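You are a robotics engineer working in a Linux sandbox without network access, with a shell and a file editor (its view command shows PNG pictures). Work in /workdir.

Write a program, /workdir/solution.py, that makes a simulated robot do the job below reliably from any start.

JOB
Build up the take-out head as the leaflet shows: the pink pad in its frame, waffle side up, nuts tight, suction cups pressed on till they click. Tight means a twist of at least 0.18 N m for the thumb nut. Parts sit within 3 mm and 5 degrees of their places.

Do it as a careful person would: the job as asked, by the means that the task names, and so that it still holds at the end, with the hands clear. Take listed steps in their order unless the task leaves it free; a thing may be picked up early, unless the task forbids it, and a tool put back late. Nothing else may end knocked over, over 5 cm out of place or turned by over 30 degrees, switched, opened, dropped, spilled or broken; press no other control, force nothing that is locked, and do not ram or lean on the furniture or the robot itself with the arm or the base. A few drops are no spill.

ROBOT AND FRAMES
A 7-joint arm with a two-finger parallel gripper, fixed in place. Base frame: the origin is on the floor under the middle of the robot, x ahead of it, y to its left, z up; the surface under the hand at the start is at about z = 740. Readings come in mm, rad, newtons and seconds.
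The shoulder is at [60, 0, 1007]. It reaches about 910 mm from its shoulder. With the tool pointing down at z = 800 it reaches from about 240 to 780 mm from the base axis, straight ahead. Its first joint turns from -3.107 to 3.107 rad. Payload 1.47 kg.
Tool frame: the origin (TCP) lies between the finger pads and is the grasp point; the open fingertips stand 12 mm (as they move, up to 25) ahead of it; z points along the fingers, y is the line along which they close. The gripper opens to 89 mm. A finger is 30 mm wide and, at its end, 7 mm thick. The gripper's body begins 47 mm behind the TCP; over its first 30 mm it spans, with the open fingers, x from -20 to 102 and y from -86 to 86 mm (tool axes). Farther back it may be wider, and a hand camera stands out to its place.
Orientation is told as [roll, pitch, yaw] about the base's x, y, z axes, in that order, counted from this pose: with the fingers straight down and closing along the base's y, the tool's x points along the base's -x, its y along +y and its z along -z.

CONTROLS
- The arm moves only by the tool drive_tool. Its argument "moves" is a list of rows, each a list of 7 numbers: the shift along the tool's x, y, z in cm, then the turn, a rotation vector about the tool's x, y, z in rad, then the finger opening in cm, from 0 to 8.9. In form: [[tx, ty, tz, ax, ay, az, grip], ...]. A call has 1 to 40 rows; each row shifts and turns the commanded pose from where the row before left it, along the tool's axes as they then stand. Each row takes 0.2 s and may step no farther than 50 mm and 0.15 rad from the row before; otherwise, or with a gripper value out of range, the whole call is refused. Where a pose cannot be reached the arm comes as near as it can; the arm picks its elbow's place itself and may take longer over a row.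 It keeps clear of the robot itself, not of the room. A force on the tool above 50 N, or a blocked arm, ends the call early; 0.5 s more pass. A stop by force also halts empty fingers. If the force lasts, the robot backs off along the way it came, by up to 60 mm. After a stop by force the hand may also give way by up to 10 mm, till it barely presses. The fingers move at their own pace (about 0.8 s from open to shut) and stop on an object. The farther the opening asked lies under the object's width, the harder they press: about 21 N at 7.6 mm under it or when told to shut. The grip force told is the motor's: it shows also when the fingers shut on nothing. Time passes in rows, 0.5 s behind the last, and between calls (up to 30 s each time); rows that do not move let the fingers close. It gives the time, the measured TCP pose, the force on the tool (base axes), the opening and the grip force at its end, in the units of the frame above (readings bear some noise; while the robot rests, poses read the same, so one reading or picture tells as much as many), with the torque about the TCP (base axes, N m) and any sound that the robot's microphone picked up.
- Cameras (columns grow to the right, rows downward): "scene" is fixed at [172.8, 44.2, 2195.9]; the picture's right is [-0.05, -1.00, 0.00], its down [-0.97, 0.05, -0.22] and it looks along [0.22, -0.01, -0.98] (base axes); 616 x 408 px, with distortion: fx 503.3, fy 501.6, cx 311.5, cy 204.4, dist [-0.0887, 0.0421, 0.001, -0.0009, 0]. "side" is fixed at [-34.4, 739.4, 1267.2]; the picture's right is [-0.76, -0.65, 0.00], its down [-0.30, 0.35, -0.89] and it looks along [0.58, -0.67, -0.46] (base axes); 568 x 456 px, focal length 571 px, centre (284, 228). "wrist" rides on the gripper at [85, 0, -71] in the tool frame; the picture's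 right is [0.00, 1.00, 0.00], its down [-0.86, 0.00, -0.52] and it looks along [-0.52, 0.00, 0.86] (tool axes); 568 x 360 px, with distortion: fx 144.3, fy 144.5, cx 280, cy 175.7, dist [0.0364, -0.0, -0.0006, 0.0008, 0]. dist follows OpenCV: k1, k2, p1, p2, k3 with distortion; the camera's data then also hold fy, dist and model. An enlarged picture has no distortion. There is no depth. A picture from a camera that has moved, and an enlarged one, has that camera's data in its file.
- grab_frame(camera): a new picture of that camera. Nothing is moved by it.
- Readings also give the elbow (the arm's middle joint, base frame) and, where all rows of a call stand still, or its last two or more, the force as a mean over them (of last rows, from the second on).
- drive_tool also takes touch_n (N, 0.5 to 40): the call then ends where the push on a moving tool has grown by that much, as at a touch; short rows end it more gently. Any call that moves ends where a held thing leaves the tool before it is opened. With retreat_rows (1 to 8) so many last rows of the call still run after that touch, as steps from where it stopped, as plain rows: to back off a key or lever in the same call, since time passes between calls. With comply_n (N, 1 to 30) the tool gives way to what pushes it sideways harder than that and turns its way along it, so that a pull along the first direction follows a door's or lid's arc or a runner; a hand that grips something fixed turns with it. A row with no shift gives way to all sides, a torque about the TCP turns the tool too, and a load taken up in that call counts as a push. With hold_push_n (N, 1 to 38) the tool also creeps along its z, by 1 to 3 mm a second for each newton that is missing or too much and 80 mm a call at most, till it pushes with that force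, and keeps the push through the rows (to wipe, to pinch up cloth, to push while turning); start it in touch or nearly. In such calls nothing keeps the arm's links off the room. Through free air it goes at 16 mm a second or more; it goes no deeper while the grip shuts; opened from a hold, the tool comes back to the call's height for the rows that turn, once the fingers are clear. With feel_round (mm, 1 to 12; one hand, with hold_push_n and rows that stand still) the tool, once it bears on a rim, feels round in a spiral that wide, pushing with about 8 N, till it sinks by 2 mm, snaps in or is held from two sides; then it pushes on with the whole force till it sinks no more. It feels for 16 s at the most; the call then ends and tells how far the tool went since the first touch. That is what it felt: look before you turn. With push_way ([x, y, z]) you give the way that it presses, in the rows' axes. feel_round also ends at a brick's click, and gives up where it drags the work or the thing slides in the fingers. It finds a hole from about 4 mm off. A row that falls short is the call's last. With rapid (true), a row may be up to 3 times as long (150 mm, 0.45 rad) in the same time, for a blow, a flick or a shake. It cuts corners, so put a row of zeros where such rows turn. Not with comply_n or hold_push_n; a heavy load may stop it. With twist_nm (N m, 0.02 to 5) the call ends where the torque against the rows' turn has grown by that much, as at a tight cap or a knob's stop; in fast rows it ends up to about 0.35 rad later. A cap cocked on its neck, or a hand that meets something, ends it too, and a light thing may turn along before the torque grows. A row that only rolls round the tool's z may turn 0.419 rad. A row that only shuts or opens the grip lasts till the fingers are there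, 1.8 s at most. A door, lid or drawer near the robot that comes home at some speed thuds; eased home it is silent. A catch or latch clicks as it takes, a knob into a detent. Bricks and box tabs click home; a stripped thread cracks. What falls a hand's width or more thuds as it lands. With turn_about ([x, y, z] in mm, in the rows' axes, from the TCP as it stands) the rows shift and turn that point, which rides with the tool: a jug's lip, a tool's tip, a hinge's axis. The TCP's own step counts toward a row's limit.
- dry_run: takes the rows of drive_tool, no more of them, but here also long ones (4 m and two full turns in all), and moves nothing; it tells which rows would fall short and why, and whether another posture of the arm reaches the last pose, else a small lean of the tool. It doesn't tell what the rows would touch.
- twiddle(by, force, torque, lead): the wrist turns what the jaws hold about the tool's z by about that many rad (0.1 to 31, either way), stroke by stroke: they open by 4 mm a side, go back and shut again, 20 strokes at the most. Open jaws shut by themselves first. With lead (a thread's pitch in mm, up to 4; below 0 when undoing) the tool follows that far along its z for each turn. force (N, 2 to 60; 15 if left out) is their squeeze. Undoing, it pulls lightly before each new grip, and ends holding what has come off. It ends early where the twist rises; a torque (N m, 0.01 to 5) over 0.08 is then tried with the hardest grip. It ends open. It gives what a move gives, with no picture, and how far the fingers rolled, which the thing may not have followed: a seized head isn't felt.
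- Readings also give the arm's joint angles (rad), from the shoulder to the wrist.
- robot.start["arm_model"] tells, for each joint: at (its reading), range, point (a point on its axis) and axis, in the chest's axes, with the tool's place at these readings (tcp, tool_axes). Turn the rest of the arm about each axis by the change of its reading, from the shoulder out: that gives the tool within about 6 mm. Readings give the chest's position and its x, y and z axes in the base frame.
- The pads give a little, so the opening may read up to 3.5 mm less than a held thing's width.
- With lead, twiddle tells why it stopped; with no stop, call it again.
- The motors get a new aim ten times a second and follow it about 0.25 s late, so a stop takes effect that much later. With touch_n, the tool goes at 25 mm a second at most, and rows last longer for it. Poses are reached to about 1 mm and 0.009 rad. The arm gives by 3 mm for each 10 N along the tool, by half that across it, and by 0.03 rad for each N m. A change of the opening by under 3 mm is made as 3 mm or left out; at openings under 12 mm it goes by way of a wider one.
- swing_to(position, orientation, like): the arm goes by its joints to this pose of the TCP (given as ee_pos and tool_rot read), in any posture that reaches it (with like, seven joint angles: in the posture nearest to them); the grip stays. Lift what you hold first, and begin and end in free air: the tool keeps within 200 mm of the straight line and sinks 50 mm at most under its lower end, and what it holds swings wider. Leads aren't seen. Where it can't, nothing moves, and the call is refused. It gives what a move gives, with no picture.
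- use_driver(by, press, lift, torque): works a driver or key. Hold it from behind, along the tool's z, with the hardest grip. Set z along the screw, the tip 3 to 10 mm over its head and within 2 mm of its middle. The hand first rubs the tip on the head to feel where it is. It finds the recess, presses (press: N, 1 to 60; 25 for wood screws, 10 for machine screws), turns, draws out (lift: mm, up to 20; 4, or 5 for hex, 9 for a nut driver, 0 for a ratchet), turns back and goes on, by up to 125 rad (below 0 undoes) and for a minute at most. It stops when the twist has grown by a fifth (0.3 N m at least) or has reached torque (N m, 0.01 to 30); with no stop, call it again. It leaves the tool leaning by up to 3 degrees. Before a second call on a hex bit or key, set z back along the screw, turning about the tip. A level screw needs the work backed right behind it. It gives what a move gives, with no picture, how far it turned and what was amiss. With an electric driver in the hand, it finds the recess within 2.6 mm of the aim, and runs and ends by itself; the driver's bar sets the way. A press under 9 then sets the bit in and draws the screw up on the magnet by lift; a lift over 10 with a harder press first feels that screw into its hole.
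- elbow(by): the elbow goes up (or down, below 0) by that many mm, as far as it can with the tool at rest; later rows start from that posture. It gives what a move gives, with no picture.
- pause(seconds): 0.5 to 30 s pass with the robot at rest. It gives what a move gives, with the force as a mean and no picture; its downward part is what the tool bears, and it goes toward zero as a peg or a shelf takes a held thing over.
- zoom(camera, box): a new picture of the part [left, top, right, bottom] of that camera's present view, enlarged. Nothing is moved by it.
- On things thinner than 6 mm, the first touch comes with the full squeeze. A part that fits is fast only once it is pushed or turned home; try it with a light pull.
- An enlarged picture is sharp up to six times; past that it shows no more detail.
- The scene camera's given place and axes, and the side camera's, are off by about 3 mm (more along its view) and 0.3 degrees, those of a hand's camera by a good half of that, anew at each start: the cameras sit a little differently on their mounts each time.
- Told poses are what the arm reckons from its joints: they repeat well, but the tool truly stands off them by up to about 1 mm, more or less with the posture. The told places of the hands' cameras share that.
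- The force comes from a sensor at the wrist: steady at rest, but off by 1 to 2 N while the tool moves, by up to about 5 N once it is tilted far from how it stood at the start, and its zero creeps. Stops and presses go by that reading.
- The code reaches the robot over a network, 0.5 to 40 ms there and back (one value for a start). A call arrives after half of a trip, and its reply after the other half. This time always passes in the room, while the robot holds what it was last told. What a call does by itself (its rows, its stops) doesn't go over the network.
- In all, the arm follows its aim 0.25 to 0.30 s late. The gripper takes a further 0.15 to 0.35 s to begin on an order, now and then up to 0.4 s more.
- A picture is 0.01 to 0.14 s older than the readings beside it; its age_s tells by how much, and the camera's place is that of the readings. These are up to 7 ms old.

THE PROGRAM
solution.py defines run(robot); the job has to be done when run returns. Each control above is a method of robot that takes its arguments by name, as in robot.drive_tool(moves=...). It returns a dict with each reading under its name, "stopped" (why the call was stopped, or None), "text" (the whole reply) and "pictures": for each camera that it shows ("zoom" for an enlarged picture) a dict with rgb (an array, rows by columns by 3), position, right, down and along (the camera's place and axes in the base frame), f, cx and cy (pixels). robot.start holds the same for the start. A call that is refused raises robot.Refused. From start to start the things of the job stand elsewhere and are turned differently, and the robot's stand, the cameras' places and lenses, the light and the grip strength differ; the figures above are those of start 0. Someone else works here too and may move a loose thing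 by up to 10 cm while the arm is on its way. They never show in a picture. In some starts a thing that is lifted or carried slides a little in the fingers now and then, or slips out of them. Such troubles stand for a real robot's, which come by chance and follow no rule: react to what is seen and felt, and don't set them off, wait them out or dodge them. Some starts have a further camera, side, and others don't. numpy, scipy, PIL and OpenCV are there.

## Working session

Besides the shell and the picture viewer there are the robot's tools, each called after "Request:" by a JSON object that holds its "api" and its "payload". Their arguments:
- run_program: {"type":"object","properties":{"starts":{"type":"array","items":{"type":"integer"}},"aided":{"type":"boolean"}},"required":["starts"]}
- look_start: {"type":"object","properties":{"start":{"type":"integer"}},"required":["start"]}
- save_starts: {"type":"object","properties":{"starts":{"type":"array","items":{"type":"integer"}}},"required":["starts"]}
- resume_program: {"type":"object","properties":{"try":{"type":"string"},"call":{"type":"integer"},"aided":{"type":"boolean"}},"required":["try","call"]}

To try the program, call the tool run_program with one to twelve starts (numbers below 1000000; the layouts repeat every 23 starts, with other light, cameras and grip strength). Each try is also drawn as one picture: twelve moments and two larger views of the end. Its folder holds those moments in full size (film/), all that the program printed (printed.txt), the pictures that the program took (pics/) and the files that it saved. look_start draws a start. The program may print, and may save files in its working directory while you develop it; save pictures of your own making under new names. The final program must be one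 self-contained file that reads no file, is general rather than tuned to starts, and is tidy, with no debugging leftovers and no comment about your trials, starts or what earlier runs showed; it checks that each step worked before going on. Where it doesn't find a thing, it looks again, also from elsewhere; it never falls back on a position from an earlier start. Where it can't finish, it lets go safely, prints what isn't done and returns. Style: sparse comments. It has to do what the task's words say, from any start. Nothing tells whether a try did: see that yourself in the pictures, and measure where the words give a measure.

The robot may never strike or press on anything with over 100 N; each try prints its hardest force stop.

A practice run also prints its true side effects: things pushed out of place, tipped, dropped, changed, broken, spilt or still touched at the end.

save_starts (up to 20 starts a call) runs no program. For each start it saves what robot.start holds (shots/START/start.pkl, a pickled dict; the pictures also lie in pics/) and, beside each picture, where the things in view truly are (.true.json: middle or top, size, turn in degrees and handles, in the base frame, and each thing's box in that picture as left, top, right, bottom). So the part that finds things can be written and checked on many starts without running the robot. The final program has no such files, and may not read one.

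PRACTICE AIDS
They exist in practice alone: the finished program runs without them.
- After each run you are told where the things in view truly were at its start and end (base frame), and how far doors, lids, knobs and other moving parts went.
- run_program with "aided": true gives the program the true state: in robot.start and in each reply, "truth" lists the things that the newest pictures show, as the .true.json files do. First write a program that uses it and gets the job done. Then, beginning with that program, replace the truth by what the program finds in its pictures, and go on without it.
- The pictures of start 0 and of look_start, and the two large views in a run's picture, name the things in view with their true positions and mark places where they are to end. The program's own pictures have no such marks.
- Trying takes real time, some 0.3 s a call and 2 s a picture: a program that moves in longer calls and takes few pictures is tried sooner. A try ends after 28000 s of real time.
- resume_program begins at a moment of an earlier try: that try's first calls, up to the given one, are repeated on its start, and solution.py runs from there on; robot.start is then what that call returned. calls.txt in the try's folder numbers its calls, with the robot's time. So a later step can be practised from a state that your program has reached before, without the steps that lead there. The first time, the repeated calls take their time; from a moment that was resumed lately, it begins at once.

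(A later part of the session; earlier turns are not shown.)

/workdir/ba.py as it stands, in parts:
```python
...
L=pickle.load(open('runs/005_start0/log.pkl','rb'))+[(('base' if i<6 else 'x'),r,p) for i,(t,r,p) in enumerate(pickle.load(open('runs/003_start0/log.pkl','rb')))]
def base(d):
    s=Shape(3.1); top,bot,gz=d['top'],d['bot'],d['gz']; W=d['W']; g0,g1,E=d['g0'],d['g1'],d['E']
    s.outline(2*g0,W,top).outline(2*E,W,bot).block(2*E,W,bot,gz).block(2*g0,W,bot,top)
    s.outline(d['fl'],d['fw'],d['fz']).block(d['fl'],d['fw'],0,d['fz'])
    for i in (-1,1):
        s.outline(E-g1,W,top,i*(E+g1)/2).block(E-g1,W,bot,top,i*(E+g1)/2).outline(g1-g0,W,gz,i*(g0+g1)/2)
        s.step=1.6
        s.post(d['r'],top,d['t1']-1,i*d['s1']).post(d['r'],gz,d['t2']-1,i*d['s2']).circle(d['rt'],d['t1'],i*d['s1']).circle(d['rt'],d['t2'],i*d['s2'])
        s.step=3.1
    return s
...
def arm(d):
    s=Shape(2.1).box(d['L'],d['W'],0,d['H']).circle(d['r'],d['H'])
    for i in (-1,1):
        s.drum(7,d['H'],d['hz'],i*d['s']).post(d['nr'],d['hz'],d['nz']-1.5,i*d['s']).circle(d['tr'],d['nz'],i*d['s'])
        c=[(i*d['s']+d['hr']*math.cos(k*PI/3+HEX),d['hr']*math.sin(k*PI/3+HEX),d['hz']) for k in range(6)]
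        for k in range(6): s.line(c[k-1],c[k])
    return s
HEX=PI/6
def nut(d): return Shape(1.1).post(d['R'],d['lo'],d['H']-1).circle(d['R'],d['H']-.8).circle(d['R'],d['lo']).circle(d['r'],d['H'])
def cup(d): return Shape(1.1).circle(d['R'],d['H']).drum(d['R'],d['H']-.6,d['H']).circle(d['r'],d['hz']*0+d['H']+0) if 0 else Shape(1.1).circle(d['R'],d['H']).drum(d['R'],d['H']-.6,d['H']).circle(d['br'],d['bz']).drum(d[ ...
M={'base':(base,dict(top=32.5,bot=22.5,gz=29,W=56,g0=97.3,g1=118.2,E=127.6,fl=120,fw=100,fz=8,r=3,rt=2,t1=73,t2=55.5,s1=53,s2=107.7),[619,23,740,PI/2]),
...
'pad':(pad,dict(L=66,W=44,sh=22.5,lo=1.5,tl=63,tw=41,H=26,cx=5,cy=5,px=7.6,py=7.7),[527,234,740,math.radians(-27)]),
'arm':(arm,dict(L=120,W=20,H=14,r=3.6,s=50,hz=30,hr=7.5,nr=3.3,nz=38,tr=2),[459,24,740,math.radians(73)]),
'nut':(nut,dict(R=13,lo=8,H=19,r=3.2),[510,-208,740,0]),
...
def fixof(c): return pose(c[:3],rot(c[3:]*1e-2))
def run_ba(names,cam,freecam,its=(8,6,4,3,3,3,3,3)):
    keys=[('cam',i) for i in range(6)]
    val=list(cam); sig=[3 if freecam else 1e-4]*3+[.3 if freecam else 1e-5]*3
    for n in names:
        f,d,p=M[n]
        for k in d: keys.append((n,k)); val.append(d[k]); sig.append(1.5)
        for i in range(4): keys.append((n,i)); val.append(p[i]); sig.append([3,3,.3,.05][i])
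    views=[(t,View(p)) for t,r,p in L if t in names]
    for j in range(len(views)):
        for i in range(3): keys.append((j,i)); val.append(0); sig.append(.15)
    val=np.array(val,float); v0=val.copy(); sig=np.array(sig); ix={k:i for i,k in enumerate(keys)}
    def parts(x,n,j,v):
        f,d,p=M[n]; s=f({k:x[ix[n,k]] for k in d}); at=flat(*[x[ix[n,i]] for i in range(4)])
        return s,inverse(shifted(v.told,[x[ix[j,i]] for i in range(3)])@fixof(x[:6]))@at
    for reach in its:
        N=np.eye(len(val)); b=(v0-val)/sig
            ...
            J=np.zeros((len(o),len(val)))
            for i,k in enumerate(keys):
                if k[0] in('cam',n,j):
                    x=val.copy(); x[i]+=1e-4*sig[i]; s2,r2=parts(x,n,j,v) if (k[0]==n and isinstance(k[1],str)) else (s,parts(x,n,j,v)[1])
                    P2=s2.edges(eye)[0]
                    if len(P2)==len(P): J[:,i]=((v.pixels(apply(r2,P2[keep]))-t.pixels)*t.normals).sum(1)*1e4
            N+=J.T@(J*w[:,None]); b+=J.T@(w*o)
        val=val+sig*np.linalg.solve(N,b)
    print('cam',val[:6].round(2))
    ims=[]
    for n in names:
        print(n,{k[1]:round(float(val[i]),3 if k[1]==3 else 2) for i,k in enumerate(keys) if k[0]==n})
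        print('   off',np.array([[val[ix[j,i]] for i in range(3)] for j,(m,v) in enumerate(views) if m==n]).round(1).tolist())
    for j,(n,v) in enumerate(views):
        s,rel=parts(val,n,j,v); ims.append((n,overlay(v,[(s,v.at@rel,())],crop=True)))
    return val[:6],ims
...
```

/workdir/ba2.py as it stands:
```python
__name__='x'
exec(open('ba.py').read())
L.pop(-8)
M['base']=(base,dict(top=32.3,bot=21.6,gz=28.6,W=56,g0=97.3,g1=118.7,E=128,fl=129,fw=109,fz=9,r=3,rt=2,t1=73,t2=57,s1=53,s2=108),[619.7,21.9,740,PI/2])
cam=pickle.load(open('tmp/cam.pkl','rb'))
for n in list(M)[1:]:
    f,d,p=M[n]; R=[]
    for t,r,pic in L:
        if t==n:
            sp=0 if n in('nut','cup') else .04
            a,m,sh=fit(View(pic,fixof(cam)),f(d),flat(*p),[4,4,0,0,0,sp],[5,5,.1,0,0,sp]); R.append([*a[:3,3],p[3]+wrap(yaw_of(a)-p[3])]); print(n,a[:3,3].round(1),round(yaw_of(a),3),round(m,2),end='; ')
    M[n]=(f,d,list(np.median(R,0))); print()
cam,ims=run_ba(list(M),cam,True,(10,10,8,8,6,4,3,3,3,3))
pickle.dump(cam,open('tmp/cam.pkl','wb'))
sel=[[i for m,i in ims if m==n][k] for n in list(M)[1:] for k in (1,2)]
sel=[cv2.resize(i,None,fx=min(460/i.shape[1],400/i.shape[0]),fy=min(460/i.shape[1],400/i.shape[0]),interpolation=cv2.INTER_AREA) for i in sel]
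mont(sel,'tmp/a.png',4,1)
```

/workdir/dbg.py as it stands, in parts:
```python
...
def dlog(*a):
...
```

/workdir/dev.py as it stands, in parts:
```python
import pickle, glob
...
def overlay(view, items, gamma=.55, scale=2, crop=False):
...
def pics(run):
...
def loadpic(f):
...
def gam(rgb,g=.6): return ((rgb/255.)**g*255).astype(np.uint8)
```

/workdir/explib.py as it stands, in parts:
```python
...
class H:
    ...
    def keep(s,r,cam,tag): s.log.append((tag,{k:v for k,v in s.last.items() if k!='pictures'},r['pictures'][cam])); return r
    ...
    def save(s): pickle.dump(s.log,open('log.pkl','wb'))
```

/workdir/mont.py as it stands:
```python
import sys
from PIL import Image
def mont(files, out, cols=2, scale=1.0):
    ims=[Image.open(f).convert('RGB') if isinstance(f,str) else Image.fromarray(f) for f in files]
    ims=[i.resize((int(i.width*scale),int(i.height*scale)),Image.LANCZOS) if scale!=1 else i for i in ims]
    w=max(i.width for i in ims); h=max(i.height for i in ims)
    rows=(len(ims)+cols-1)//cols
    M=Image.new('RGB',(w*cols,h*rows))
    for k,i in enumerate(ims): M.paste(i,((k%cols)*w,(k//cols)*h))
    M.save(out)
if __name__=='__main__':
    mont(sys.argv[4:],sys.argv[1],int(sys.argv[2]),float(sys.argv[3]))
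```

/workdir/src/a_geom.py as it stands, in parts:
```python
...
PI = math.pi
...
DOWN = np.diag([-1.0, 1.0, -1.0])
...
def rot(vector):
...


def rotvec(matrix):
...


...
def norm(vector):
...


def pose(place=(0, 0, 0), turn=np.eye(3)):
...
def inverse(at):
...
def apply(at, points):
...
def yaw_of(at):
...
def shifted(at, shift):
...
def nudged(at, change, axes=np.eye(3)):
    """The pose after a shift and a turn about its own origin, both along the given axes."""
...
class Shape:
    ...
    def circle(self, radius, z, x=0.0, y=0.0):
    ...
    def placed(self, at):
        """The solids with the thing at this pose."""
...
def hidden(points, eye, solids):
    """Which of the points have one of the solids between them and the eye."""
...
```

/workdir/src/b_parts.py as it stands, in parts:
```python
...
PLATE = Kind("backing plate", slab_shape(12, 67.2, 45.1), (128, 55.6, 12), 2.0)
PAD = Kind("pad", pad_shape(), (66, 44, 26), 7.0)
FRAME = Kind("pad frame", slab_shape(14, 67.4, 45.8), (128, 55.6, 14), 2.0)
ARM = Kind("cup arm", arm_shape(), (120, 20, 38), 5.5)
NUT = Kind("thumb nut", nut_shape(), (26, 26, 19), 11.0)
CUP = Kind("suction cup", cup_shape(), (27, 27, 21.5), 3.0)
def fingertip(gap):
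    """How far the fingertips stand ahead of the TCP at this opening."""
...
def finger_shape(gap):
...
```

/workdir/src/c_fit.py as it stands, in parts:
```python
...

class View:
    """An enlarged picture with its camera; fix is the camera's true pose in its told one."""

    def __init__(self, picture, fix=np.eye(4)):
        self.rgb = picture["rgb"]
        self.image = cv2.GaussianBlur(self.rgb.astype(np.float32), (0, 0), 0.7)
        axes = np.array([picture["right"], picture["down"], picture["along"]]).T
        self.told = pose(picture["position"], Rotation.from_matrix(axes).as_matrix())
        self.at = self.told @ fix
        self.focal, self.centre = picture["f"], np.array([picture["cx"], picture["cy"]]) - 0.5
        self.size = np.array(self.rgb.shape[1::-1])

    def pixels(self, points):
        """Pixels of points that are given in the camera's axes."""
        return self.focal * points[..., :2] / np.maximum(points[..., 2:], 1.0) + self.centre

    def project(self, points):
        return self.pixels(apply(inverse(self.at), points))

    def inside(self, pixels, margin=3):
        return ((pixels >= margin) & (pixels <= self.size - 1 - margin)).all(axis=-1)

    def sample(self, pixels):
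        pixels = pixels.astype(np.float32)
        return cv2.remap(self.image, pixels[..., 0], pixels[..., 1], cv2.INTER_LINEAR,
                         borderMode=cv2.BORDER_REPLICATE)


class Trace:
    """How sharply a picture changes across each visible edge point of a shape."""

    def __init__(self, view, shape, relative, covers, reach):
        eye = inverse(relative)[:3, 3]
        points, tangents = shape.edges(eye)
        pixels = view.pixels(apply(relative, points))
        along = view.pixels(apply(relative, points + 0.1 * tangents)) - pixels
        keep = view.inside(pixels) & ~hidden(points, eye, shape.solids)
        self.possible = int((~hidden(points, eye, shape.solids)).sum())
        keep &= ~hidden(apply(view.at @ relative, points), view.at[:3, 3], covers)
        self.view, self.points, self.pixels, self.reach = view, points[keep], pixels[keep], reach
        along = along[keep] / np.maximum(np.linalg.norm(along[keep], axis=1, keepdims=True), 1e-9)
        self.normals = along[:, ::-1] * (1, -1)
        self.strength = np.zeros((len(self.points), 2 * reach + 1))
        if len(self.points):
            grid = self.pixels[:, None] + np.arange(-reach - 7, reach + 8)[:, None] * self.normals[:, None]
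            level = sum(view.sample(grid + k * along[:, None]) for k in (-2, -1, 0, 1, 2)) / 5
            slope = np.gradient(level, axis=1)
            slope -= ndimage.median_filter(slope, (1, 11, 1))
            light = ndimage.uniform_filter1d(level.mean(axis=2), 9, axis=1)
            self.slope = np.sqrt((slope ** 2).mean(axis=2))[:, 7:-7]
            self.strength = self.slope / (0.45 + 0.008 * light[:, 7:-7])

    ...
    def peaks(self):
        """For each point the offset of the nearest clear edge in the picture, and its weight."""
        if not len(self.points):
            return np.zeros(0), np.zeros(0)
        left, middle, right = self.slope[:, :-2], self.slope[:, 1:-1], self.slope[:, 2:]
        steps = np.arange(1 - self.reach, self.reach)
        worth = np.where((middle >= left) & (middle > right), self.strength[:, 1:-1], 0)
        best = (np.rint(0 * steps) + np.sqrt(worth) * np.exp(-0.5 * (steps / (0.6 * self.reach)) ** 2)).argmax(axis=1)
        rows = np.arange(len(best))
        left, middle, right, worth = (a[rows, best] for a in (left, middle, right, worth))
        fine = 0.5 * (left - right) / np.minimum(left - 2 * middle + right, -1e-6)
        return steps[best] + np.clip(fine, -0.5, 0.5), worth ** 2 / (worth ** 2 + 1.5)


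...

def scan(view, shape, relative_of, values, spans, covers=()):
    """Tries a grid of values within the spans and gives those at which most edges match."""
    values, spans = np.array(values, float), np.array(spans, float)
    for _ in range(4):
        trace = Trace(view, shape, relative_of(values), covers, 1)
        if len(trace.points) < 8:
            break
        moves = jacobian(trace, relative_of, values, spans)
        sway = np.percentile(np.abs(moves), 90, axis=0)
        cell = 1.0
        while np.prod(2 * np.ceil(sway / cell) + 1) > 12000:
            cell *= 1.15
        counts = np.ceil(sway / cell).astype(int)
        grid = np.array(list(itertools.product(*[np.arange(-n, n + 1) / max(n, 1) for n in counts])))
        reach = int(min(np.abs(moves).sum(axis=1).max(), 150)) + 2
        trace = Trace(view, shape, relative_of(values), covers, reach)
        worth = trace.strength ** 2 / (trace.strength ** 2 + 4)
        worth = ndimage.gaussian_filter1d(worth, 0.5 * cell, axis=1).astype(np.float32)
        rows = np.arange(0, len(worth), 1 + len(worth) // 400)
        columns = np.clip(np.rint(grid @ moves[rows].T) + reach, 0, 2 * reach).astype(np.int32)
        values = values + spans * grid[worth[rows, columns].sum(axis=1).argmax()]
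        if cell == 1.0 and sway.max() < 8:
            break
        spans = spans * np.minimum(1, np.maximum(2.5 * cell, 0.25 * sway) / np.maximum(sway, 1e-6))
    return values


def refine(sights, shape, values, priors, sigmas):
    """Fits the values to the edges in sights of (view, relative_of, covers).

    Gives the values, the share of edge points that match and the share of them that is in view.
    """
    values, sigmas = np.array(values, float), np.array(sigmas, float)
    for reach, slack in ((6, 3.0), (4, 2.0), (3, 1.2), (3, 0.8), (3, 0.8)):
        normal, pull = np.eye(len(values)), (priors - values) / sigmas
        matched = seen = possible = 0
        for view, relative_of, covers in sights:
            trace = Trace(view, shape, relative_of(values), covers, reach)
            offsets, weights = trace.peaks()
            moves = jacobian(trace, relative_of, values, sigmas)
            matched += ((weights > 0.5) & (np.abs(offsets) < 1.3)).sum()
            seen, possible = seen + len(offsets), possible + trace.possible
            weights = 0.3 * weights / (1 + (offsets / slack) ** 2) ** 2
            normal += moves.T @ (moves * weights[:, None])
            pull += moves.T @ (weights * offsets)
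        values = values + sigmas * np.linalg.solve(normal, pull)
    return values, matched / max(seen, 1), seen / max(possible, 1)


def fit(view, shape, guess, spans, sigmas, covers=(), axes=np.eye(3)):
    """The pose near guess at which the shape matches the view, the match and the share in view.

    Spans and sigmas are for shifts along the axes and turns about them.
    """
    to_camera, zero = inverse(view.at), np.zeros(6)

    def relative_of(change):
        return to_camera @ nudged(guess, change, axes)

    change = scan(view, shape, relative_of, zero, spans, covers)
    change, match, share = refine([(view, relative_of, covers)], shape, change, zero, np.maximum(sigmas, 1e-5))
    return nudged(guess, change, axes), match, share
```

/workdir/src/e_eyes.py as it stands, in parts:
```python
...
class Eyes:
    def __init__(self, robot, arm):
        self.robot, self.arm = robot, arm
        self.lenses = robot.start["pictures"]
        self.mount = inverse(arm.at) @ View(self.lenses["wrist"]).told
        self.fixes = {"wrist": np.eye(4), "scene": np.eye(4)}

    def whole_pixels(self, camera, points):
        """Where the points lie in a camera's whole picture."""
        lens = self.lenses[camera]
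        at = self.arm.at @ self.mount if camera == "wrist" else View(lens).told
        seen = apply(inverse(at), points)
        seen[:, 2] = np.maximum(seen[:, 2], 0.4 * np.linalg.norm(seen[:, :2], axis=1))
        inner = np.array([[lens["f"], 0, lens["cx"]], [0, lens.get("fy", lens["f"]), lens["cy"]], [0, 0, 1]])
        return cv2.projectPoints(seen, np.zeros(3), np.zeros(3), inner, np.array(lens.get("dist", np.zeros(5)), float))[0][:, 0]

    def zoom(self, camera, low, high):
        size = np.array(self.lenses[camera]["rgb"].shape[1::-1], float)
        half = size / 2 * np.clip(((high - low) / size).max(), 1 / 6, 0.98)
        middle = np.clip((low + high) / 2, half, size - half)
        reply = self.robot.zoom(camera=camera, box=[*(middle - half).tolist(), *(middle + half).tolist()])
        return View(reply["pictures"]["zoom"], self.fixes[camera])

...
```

View /workdir/tmp/c.png

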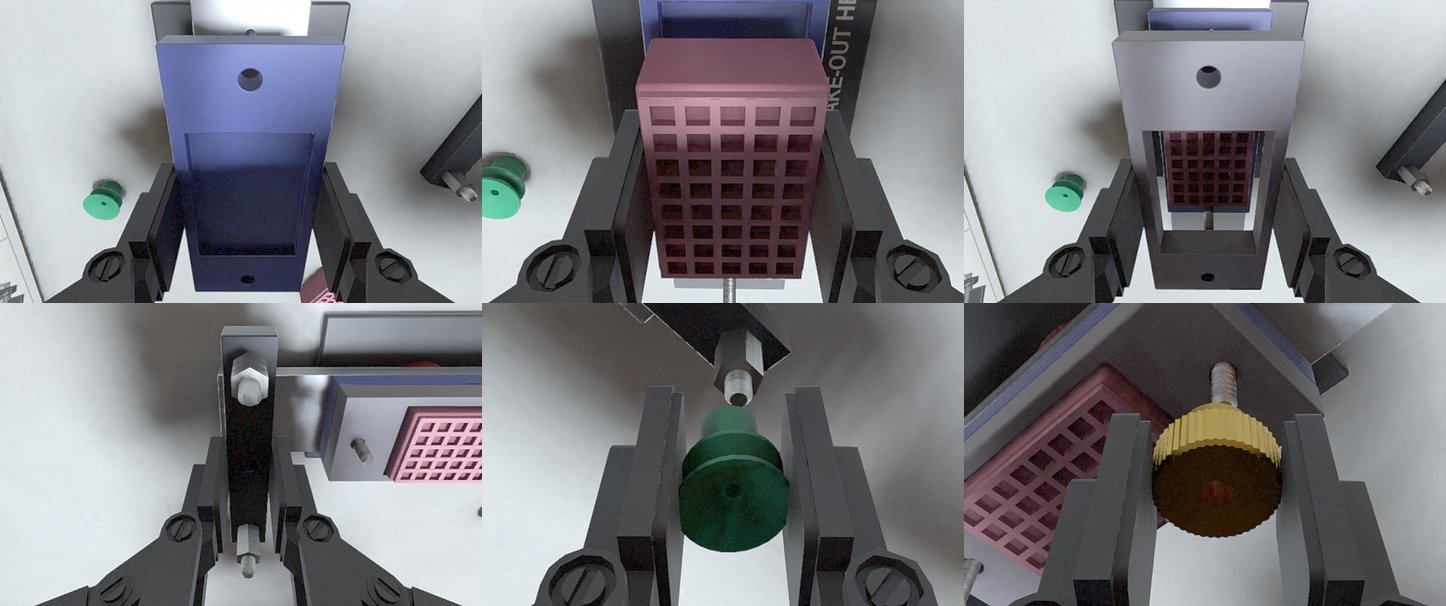

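```bash
cd /workdir; cat > t1.py <<'EOF'
exec(open('dev.py').read())
P=pics('runs/006_start0'); fix=pose((-1.15,.65,.37),rot((-.0023,-.0012,-.0032)))
st=pickle.load(open('shots/0/start.pkl','rb'))
at0=pose(st['ee_pos'],Rotation.from_euler('xyz',st['tool_rot']).as_matrix()@DOWN); mount=inverse(at0)@View(st['pictures']['wrist']).told; print(mount.round(3))
ims=[]
for i,kind,z,gap in zip((1,4,7,10,13,16),(PLATE,PAD,FRAME,ARM,CUP,NUT),(23.5,30.6,23.5,30.2,27.8,36.3),(56,42.5,56,20,22.3,25.9)):
    v=View(loadpic(P[i]),fix); tool=v.told@inverse(mount); g=tool@pose((0,0,z),DOWN); cov=finger_shape(gap).placed(tool)
    for sp in ([3,0,3,0,.05,0],[2,1,0,0,0,0],[0]*6):
        at,m,sh=fit(v,kind.shape,g,sp,[3,1,3,.01,.05,0 if kind.round else .03],cov,tool[:3,:3])
        h=inverse(tool)@at; print(kind.name,h[:3,3].round(2),(rotvec(h[:3,:3]@DOWN)*57.3).round(1),round(m,2),end=' | ')
    print(); ims.append(overlay(v,[(kind.shape,at,cov)],crop=True))
mont([cv2.resize(i,None,fx=420/i.shape[0],fy=420/i.shape[0],interpolation=cv2.INTER_AREA) for i in ims[3:]],'tmp/c.png',3,1)
EOF
python3 t1.py
```

```text
[[-1.0000e-03 -8.5700e-01 -5.1600e-01  8.4300e+01]
 [ 1.0000e+00 -1.0000e-03 -1.0000e-03  1.2900e+00]
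 [-0.0000e+00 -5.1600e-01  8.5700e-01 -7.0004e+01]
 [ 0.0000e+00  0.0000e+00  0.0000e+00  1.0000e+00]]
backing plate [-1.19  0.89 24.33] [-0.  -0.9 -0.1] 0.79 | backing plate [-0.82  1.14 23.65] [-0.  -0.4  0.1] 0.93 | backing plate [-0.87  1.1  23.77] [ 0.  -0.5  0. ] 0.93 | 
pad [-0.54  0.24 30.33] [-0.1  0.3  0. ] 0.65 | pad [-1.5   1.42 31.04] [-0.  -0.2  0.1] 0.68 | pad [-0.04  0.2  29.95] [-0.   0.5  0. ] 0.55 | 
pad frame [-0.68  1.05 24.27] [-0.3 -0.4 -0.5] 0.83 | pad frame [-0.41  1.24 23.82] [-0.1 -0.  -0.3] 0.96 | pad frame [-0.46  1.2  23.91] [-0.2 -0.1 -0.4] 0.95 | 
cup arm [ 1.08  1.11 32.1 ] [-0.3  0.8 -0.5] 0.71 | cup arm [ 0.47  1.31 31.31] [ 0.1 -0.1 -0.3] 0.66 | cup arm [ 1.84  0.54 29.23] [-0.2  1.4 -0.2] 0.56 | 
suction cup [-2.18  0.06 27.19] [ 0.   0.6 -0. ] 0.47 | suction cup [-1.91 -0.27 26.98] [ 0.   0.2 -0. ] 0.47 | suction cup [ 1.   -0.1  26.94] [-0.   0.3  0. ] 0.17 | 
thumb nut [-2.89  0.39 38.47] [-0.1 -1.  -0. ] 0.49 | thumb nut [-0.61  1.1  36.6 ] [ 0.2 -0.1  0. ] 0.79 | thumb nut [ 0.4   0.3  35.67] [ 0.1 -0.1  0. ] 0.38 | 
```

View /workdir/tmp/c.png

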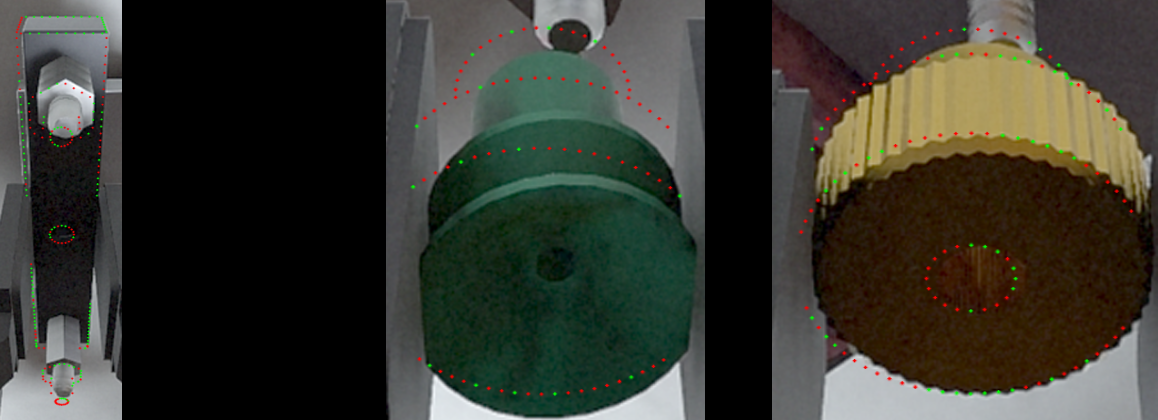

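```bash
cd /workdir; cat > t2.py <<'EOF'
exec(open('dev.py').read())
fix=pose((-1.15,.65,.37),rot((-.0023,-.0012,-.0032)))
L=pickle.load(open('runs/005_start0/log.pkl','rb')); ims=[]
for t,r,p in L:
    at=pose(r['ee_pos'],Rotation.from_euler('xyz',r['tool_rot']).as_matrix()@DOWN); v=View(p,fix)
    if t in('finger89','finger26','finger0','nut'): print(t,(inverse(at)@v.told)[:3,3].round(2),(inverse(at)@v.at)[:3,3].round(2))
    if t in('finger89','finger26','finger0'):
        g=r['finger_gap']; img=cv2.resize(gam(v.rgb,.5),None,fx=2,fy=2); tip=fingertip(g)
        for s in(-1,1):
            for x in(-15,15):
                for y,z in((0,tip),(7,tip),(0,tip-20),(0,tip-38)):
                    u=(v.project(apply(at,(x,s*(g/2+y),z)))+.5)*2; cv2.circle(img,(int(u[0]),int(u[1])),2,(255,0,0),-1)
        ims.append(img[100:620,168:968] if t=='finger89' else img[100:620,368:768])
Image.fromarray(np.hstack(ims)).save('tmp/c.png')
for s in range(12):
    st=pickle.load(open(f'shots/{s}/start.pkl','rb'))
    at0=pose(st['ee_pos'],Rotation.from_euler('xyz',st['tool_rot']).as_matrix()@DOWN); m=inverse(at0)@View(st['pictures']['wrist']).told; print(m[:3,3].round(1),m[:3,2].round(3),m[:3,0].round(3))
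EOF
python3 t2.py
```

```text
nut [ 84.35   1.11 -70.2 ] [ 8.360e+01 -4.000e-02 -7.022e+01]
nut [ 84.05  -0.9  -70.5 ] [ 83.3   -2.05 -70.52]
nut [ 85.21  -1.14 -70.1 ] [ 84.46  -2.29 -70.12]
nut [ 86.2    0.34 -70.1 ] [ 85.45  -0.81 -70.12]
finger89 [ 85.28  -1.52 -69.8 ] [ 84.53  -2.67 -69.82]
finger26 [ 85.18  -0.86 -69.96] [ 84.43  -2.01 -69.98]
finger0 [ 85.16  -1.22 -70.06] [ 84.41  -2.37 -70.08]
[ 84.3   1.3 -70. ] [-0.516 -0.001  0.857] [-0.001  1.    -0.   ]
[ 85.7  -1.  -70.2] [-0.516  0.     0.857] [-0.001  1.    -0.001]
[ 84.9  -1.4 -69.8] [-0.518  0.     0.855] [0.001 1.    0.001]
[ 86.2   0.5 -70.3] [-0.518  0.002  0.855] [ 0.001  1.    -0.001]
[ 86.2  -0.2 -70.3] [-0.517 -0.     0.856] [-0.001  1.    -0.001]
[ 84.8  -1.3 -70.1] [-0.517  0.001  0.856] [ 0.  1. -0.]
[ 83.8   0.6 -69.9] [-0.517  0.     0.856] [-0.  1. -0.]
[ 84.4  -0.9 -70.6] [-0.517 -0.001  0.856] [-0.     1.     0.001]
[ 83.9  -1.1 -70.1] [-0.518 -0.     0.855] [0.001 1.    0.001]
[ 85.3  -0.7 -70.3] [-0.517 -0.     0.856] [0.001 1.    0.001]
[ 84.5  -1.  -70.2] [-0.517 -0.     0.856] [0.    1.    0.001]
[ 84.5  -0.7 -70.3] [-0.517  0.001  0.856] [ 0.002  1.    -0.   ]
```

View /workdir/tmp/c.png

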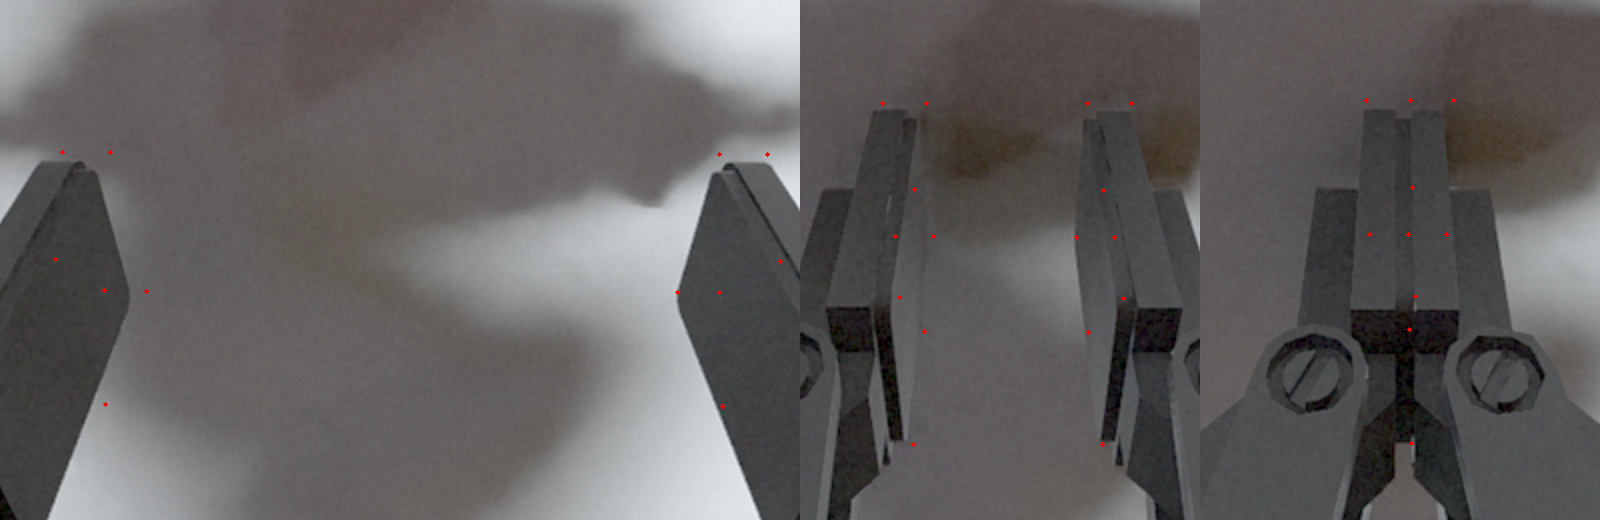

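```bash
cd /workdir; cat > t3.py <<'EOF'
exec(open('dev.py').read())
L=pickle.load(open('runs/005_start0/log.pkl','rb'))+pickle.load(open('runs/003_start0/log.pkl','rb'))[:12]
A=[];b=[];Rs=[]
for t,r,p in L:
    at=pose(r['ee_pos'],Rotation.from_euler('xyz',r['tool_rot']).as_matrix()@DOWN); v=View(p)
    Rs.append(at[:3,:3].T@v.told[:3,:3]); A.append((t,at,v))
R=Rotation.from_matrix(Rs).mean().as_matrix(); print(R.round(4)); print('rot scatter',np.std([rotvec(x@R.T) for x in Rs],axis=0))
for t,at,v in A[:32:2]+A[-6:]:
    Rt=v.told[:3,:3]@R.T
    print(t,at[:3,3].round(0),round(yaw_of(at),1),(v.told[:3,3]-at[:3,3]-Rt@[85.1,0,-70.1]).round(2))
EOF
python3 t3.py
```

```text
[[-4.000e-04 -8.558e-01 -5.172e-01]
 [ 1.000e+00 -5.000e-04  0.000e+00]
 [-3.000e-04 -5.172e-01  8.558e-01]]
rot scatter [0.00119305 0.00103919 0.00052046]
base [631.  24. 881.] -2.6 [0.54 1.1  0.02]
base [613.  18. 881.] 0.0 [0.62 1.22 0.48]
base [630. 126. 851.] -2.4 [0.4  1.07 0.01]
base [612. 117. 851.] 0.2 [0.52 1.16 0.28]
pad [533. 242. 820.] -2.2 [0.62 0.92 0.08]
pad [518. 229. 820.] 0.5 [0.75 0.77 0.14]
plate [374. 256. 820.] -2.0 [ 0.35  0.87 -0.15]
plate [361. 240. 819.] 0.7 [0.68 0.93 0.27]
frame [656. 398. 821.] -2.1 [ 0.86  1.23 -0.01]
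frame [643. 383. 822.] 0.6 [0.69 0.88 0.12]
arm [469.  29. 820.] -2.6 [0.62 1.   0.22]
arm [450.  23. 820.] 0.1 [0.72 0.94 0.26]
nut [ 511. -208.  800.] -3.1 [0.63 1.03 0.04]
nut [ 512. -208.  800.] -0.4 [0.51 0.85 0.01]
cup [322. -74. 799.] -2.9 [ 0.67  0.81 -0.27]
cup [322. -74. 799.] -0.3 [0.52 0.89 0.17]
base [615.  31. 868.] -2.4 [ 0.44  0.86 -0.15]
base [615.  31. 867.] -2.4 [ 0.54  0.84 -0.06]
base [615.  31. 867.] -2.4 [ 0.55  0.73 -0.05]
arm [735. 130. 827.] 0.7 [0.68 1.   0.38]
nut [624. 206. 818.] 0.7 [0.47 0.93 0.07]
nut [625. 206. 788.] 0.7 [0.52 1.14 0.4 ]
```

```bash
cd /workdir
python3 - <<'EOF'
s=open('/workdir/src/c_fit.py').read()
a=s.index('class View:'); b=s.index('class Trace:')
s=s[:a]+'''def camera_pose(picture):
    axes = np.array([picture["right"], picture["down"], picture["along"]]).T
    return pose(picture["position"], Rotation.from_matrix(axes).as_matrix())


def edge_maps(image):
    """How clearly an edge runs through each pixel, for 8 directions of its normal; soft shadows drop out."""
    sharp = cv2.GaussianBlur(image, (0, 0), 0.9) - cv2.GaussianBlur(image, (0, 0), 4)
    across, down = (cv2.Sobel(sharp, cv2.CV_32F, *order, scale=1 / 8) for order in ((1, 0), (0, 1)))
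    xx, xy, yy = (cv2.GaussianBlur(a.mean(axis=2), (0, 0), 0.8) for a in (across * across, across * down, down * down))
    floor = (0.7 + 0.018 * cv2.GaussianBlur(image.mean(axis=2), (0, 0), 3)) ** 2
    maps = []
    for angle in np.arange(8) * PI / 4:
        lead = np.maximum((xx - yy) * math.cos(angle) + 2 * xy * math.sin(angle), 0)
        maps.append(lead ** 2 / ((xx + yy + 1e-6) * (xx + yy + floor)))
    return np.array(maps, np.float32)


def direction_bins(normals):
    return np.rint(np.arctan2(normals[:, 1], normals[:, 0]) * 8 / PI).astype(int) % 8


class View:
    """An enlarged picture and the pose of its camera."""

    def __init__(self, picture, at):
        self.rgb, self.at = picture["rgb"], at
        self.image = cv2.GaussianBlur(self.rgb.astype(np.float32), (0, 0), 0.7)
        self.focal, self.centre = picture["f"], np.array([picture["cx"], picture["cy"]]) - 0.5
        self.size = np.array(self.rgb.shape[1::-1])
        self.maps = {}

    def pixels(self, points):
        """Pixels of points that are given in the camera's axes."""
        return self.focal * points[..., :2] / np.maximum(points[..., 2:], 1.0) + self.centre

    def project(self, points):
        return self.pixels(apply(inverse(self.at), points))

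    def inside(self, pixels, margin=3):
        return ((pixels >= margin) & (pixels <= self.size - 1 - margin)).all(axis=-1)

    def sample(self, pixels):
        pixels = pixels.astype(np.float32)
        return cv2.remap(self.image, pixels[..., 0], pixels[..., 1], cv2.INTER_LINEAR,
                         borderMode=cv2.BORDER_REPLICATE)

    def edges(self, blur):
        if not self.maps:
            self.maps[0] = edge_maps(self.rgb.astype(np.float32))
        if blur not in self.maps:
            self.maps[blur] = np.array([cv2.GaussianBlur(layer, (0, 0), blur) for layer in self.maps[0]])
        return self.maps[blur]


'''+s[b:]
s=s.replace("best = (np.rint(0 * steps) + np.sqrt(worth) * np.exp(-0.5 * (steps / (0.6 * self.reach)) ** 2)).argmax(axis=1)","best = (np.sqrt(worth) * np.exp(-0.5 * (steps / (0.6 * self.reach)) ** 2)).argmax(axis=1)")
s=s.replace("""        keep = view.inside(pixels) & ~hidden(points, eye, shape.solids)
        self.possible = int((~hidden(points, eye, shape.solids)).sum())
        keep &= ~hidden(""","""        keep = ~hidden(points, eye, shape.solids)
        self.possible = int(keep.sum())
        keep &= view.inside(pixels) & ~hidden(""")
a=s.index('def scan('); b=s.index('def refine(')
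s=s[:a]+'''def scan(view, shape, guess, spans, covers, axes, count):
    """Tries a grid of changes to the pose; gives the best few and the grid's steps."""
    to_camera, spans = inverse(view.at), np.array(spans, float)
    trace = Trace(view, shape, to_camera @ guess, covers, 2)
    if len(trace.points) < 8:
        return [], 0 * spans
    rows = np.arange(0, len(trace.points), 1 + len(trace.points) // 200)
    points, bins = trace.points[rows], direction_bins(trace.normals[rows])
    moved = [view.project(apply(nudged(guess, step, axes), points)) for step in np.diag(spans) * 1e-3]
    sway = np.percentile(np.linalg.norm(moved - trace.pixels[rows], axis=2), 85, axis=1) * 1e3
    cell = 1.5
    while np.prod(2 * np.rint(sway / cell) + 1) > 40000:
        cell *= 1.2
    counts = np.rint(sway / cell).astype(int)
    ranges = [np.arange(-n, n + 1) * span / max(n, 1) for n, span in zip(counts, spans)]
    shifts, turns = (np.array(list(itertools.product(*part))) for part in (ranges[:3], ranges[3:]))
    moves = (shifts @ axes.T @ to_camera[:3, :3].T).astype(np.float32)
    maps, scores = view.edges(round(0.45 * cell, 1)), []
    for turn in turns:
        seen = apply(to_camera @ nudged(guess, np.r_[0, 0, 0, turn], axes), points).astype(np.float32)
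        pixels = np.clip(view.pixels(seen + moves[:, None]) + 0.5, 0, view.size - 1).astype(np.int32)
        scores.append(maps[bins, pixels[..., 1], pixels[..., 0]].mean(axis=1))
    scores = np.array(scores).T.reshape(2 * counts + 1)
    tops = np.argwhere(scores == ndimage.maximum_filter(scores, 3, mode="nearest"))
    tops = tops[np.argsort(-scores[tuple(tops.T)])[:count]]
    return [np.array([r[i] for r, i in zip(ranges, top)]) for top in tops], spans / np.maximum(counts, 1) * (cell > 2.5)


'''+s[b:]
a=s.index('def fit(')
s=s[:a]+'''def fit(view, shape, guess, spans, sigmas, covers=(), axes=np.eye(3), tries=3):
    """The pose near guess at which the shape matches the view, the match and the share in view.

    The spans that are searched and the sigmas that are expected are for shifts along the axes
    and turns about them.
    """
    to_camera, zero, results = inverse(view.at), np.zeros(6), []

    def relative_of(change):
        return to_camera @ nudged(guess, change, axes)

    starts, steps = scan(view, shape, guess, spans, covers, axes, tries)
    for start in starts or [zero]:
        if steps.any():
            start = start + sum(scan(view, shape, nudged(guess, start, axes), 1.3 * steps, covers, axes, 1)[0])
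        change, match, share = refine([(view, relative_of, covers)], shape, start, zero, np.maximum(sigmas, 1e-5))
        results.append((nudged(guess, change, axes), match, share))
    return max(results, key=lambda result: result[1])

'''
open('/workdir/src/c_fit.py','w').write(s)
s=open('/workdir/src/e_eyes.py').read()
s=s.replace('View(self.lenses["wrist"]).told','camera_pose(self.lenses["wrist"])').replace('''        self.fixes = {"wrist": np.eye(4), "scene": np.eye(4)}
''','''        self.scene = camera_pose(self.lenses["scene"])

    def camera(self, name):
        return self.arm.at @ self.mount if name == "wrist" else self.scene
''').replace('''        at = self.arm.at @ self.mount if camera == "wrist" else View(lens).told
        seen = apply(inverse(at), points)''','''        seen = apply(inverse(self.camera(camera)), points)''').replace('self.fixes[camera])','self.camera(camera))')
open('/workdir/src/e_eyes.py','w').write(s)
s=open('/workdir/ba.py').read()
s=s.replace("def base(d):","""MOUNT=pose((84.35,-1.2,-70.1),Rotation.from_matrix([[0,-.8558,-.5172],[1,0,0],[0,-.5172,.8558]]).as_matrix())
def toolof(r): return pose(r['ee_pos'],Rotation.from_euler('xyz',r['tool_rot']).as_matrix()@DOWN)
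def base(d):""",1).replace("views=[(t,View(p)) for","views=[(t,View(p,toolof(r)@MOUNT)) for").replace("shifted(v.told,","shifted(v.at,").replace("HEX=PI/6","HEX=0")
s=s.replace(".circle(d['nr'],0)",".circle(d['nr'],0).circle(d['r'],d['hz'])").replace("nr=7.5)","nr=7.8,r=2,hz=18.5)").replace("s=50,hz=30","s=48.2,hz=30")
s=s.replace("print('cam',val[:6].round(2))","print('cam',val[:6].round(2),(MOUNT@fixof(val[:6])).round(4)[:3])")
open('/workdir/ba.py','w').write(s)
s=open('/workdir/ba2.py').read()
s=s.replace("cam=pickle.load(open('tmp/cam.pkl','rb'))","cam=np.array([0,0,0,-.2,-.1,-.3])").replace("View(pic,fixof(cam))","View(pic,toolof(r)@MOUNT@fixof(cam))").replace("[619.7,21.9,740","[619.1,20.9,740").replace("print(n,a[:3,3].round(1),round(yaw_of(a),3),round(m,2),end='; ')","print(round(m,2),end=' ')")
open('/workdir/ba2.py','w').write(s)
EOF
time python3 ba2.py | cut -c1-330
```

```text
0.96 0.88 0.9 0.91 
0.91 0.88 0.84 0.91 
0.81 0.77 0.77 0.72 
0.84 0.85 0.87 0.79 
0.69 0.75 0.81 0.79 
0.87 0.88 0.82 0.8 
cam [ 0.07  0.22 -0.11 -0.14 -0.14 -0.33] [[ 2.10000e-03 -8.55100e-01 -5.18400e-01  8.42211e+01]
 [ 1.00000e+00  3.30000e-03 -1.40000e-03 -1.12550e+00]
 [ 2.90000e-03 -5.18400e-01  8.55100e-01 -7.03103e+01]]
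base {'top': 32.39, 'bot': 21.55, 'gz': 28.66, 'W': 55.84, 'g0': 96.96, 'g1': 118.48, 'E': 127.83, 'fl': 129.35, 'fw': 109.52, 'fz': 7.81, 'r': 2.91, 'rt': 1.92, 't1': 73.14, 't2': 57.02, 's1': 52.85, 's2': 107.78, 0: 619.26, 1: 20.86, 2: 739.96, 3: 1.573}
   off [[0.2, -0.0, 0.1], [-0.1, 0.0, 0.1], [0.1, 0.1, 0.1], [0.1, 0.0, -0.0], [0.1, 0.0, 0.1], [0.1, -0.0, 0.0], [-0.1, -0.0, 0.1], [-0.1, -0.1, 0.0], [0.2, -0.1, 0.1], [-0.2, 0.0, -0.1], [-0.2, 0.0, -0.1], [-0.1, 0.1, -0.1], [-0.2, -0.0, -0.2]]
plate {'L': 127.53, 'W': 55.12, 'H': 12.48, 'pl': 66.98, 'pw': 44.92, 'r': 3.54, 's': 52.84, 0: 368.44, 1: 247.05, 2: 739.9, 3: 0.526}
   off [[-0.1, 0.1, -0.1], [-0.0, -0.0, 0.1], [0.2, -0.1, 0.0], [0.0, -0.0, 0.0]]
frame {'L': 128.1, 'W': 55.35, 'H': 14.28, 'pl': 67.45, 'pw': 45.87, 'r': 3.62, 's': 53.09, 0: 649.98, 1: 389.42, 2: 739.83, 3: 1.881}
   off [[-0.1, 0.2, 0.0], [-0.0, -0.0, -0.0], [0.2, -0.2, 0.0], [-0.0, -0.0, 0.0]]
pad {'L': 65.77, 'W': 44.08, 'sh': 22.87, 'lo': 2.01, 'tl': 63.5, 'tw': 41.47, 'H': 26.49, 'cx': 5.29, 'cy': 5.5, 'px': 7.64, 'py': 7.84, 0: 525.53, 1: 234.1, 2: 740.11, 3: -0.467}
   off [[0.2, -0.2, 0.1], [-0.2, 0.1, 0.1], [0.1, -0.0, -0.1], [-0.1, 0.1, -0.2]]
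arm {'L': 119.52, 'W': 19.35, 'H': 14.55, 'r': 3.65, 's': 48.01, 'hz': 30.47, 'hr': 6.56, 'nr': 3.43, 'nz': 38.39, 'tr': 2.1, 0: 458.26, 1: 24.23, 2: 740.0, 3: 1.278}
   off [[-0.0, -0.0, -0.0], [0.0, 0.1, -0.0], [0.1, -0.1, -0.0], [-0.1, -0.0, 0.0]]
nut {'R': 12.87, 'lo': 9.13, 'H': 19.36, 'r': 3.27, 0: 509.71, 1: -206.8, 2: 740.05, 3: 0.0}
   off [[0.1, -0.1, 0.1], [0.0, -0.0, -0.0], [0.0, -0.1, -0.0], [-0.1, 0.2, -0.1]]
cup {'R': 13.48, 'H': 21.84, 'br': 12.46, 'bz': 12.74, 'nr': 7.82, 'r': 2.0, 'hz': 18.5, 0: 319.37, 1: -73.17, 2: 740.14, 3: -0.0}
   off [[0.0, 0.1, 0.0], [0.0, -0.0, -0.0], [0.0, -0.1, -0.0], [-0.1, 0.1, -0.0]]
real	0m29.971s
user	0m41.750s
sys	0m0.470s
```

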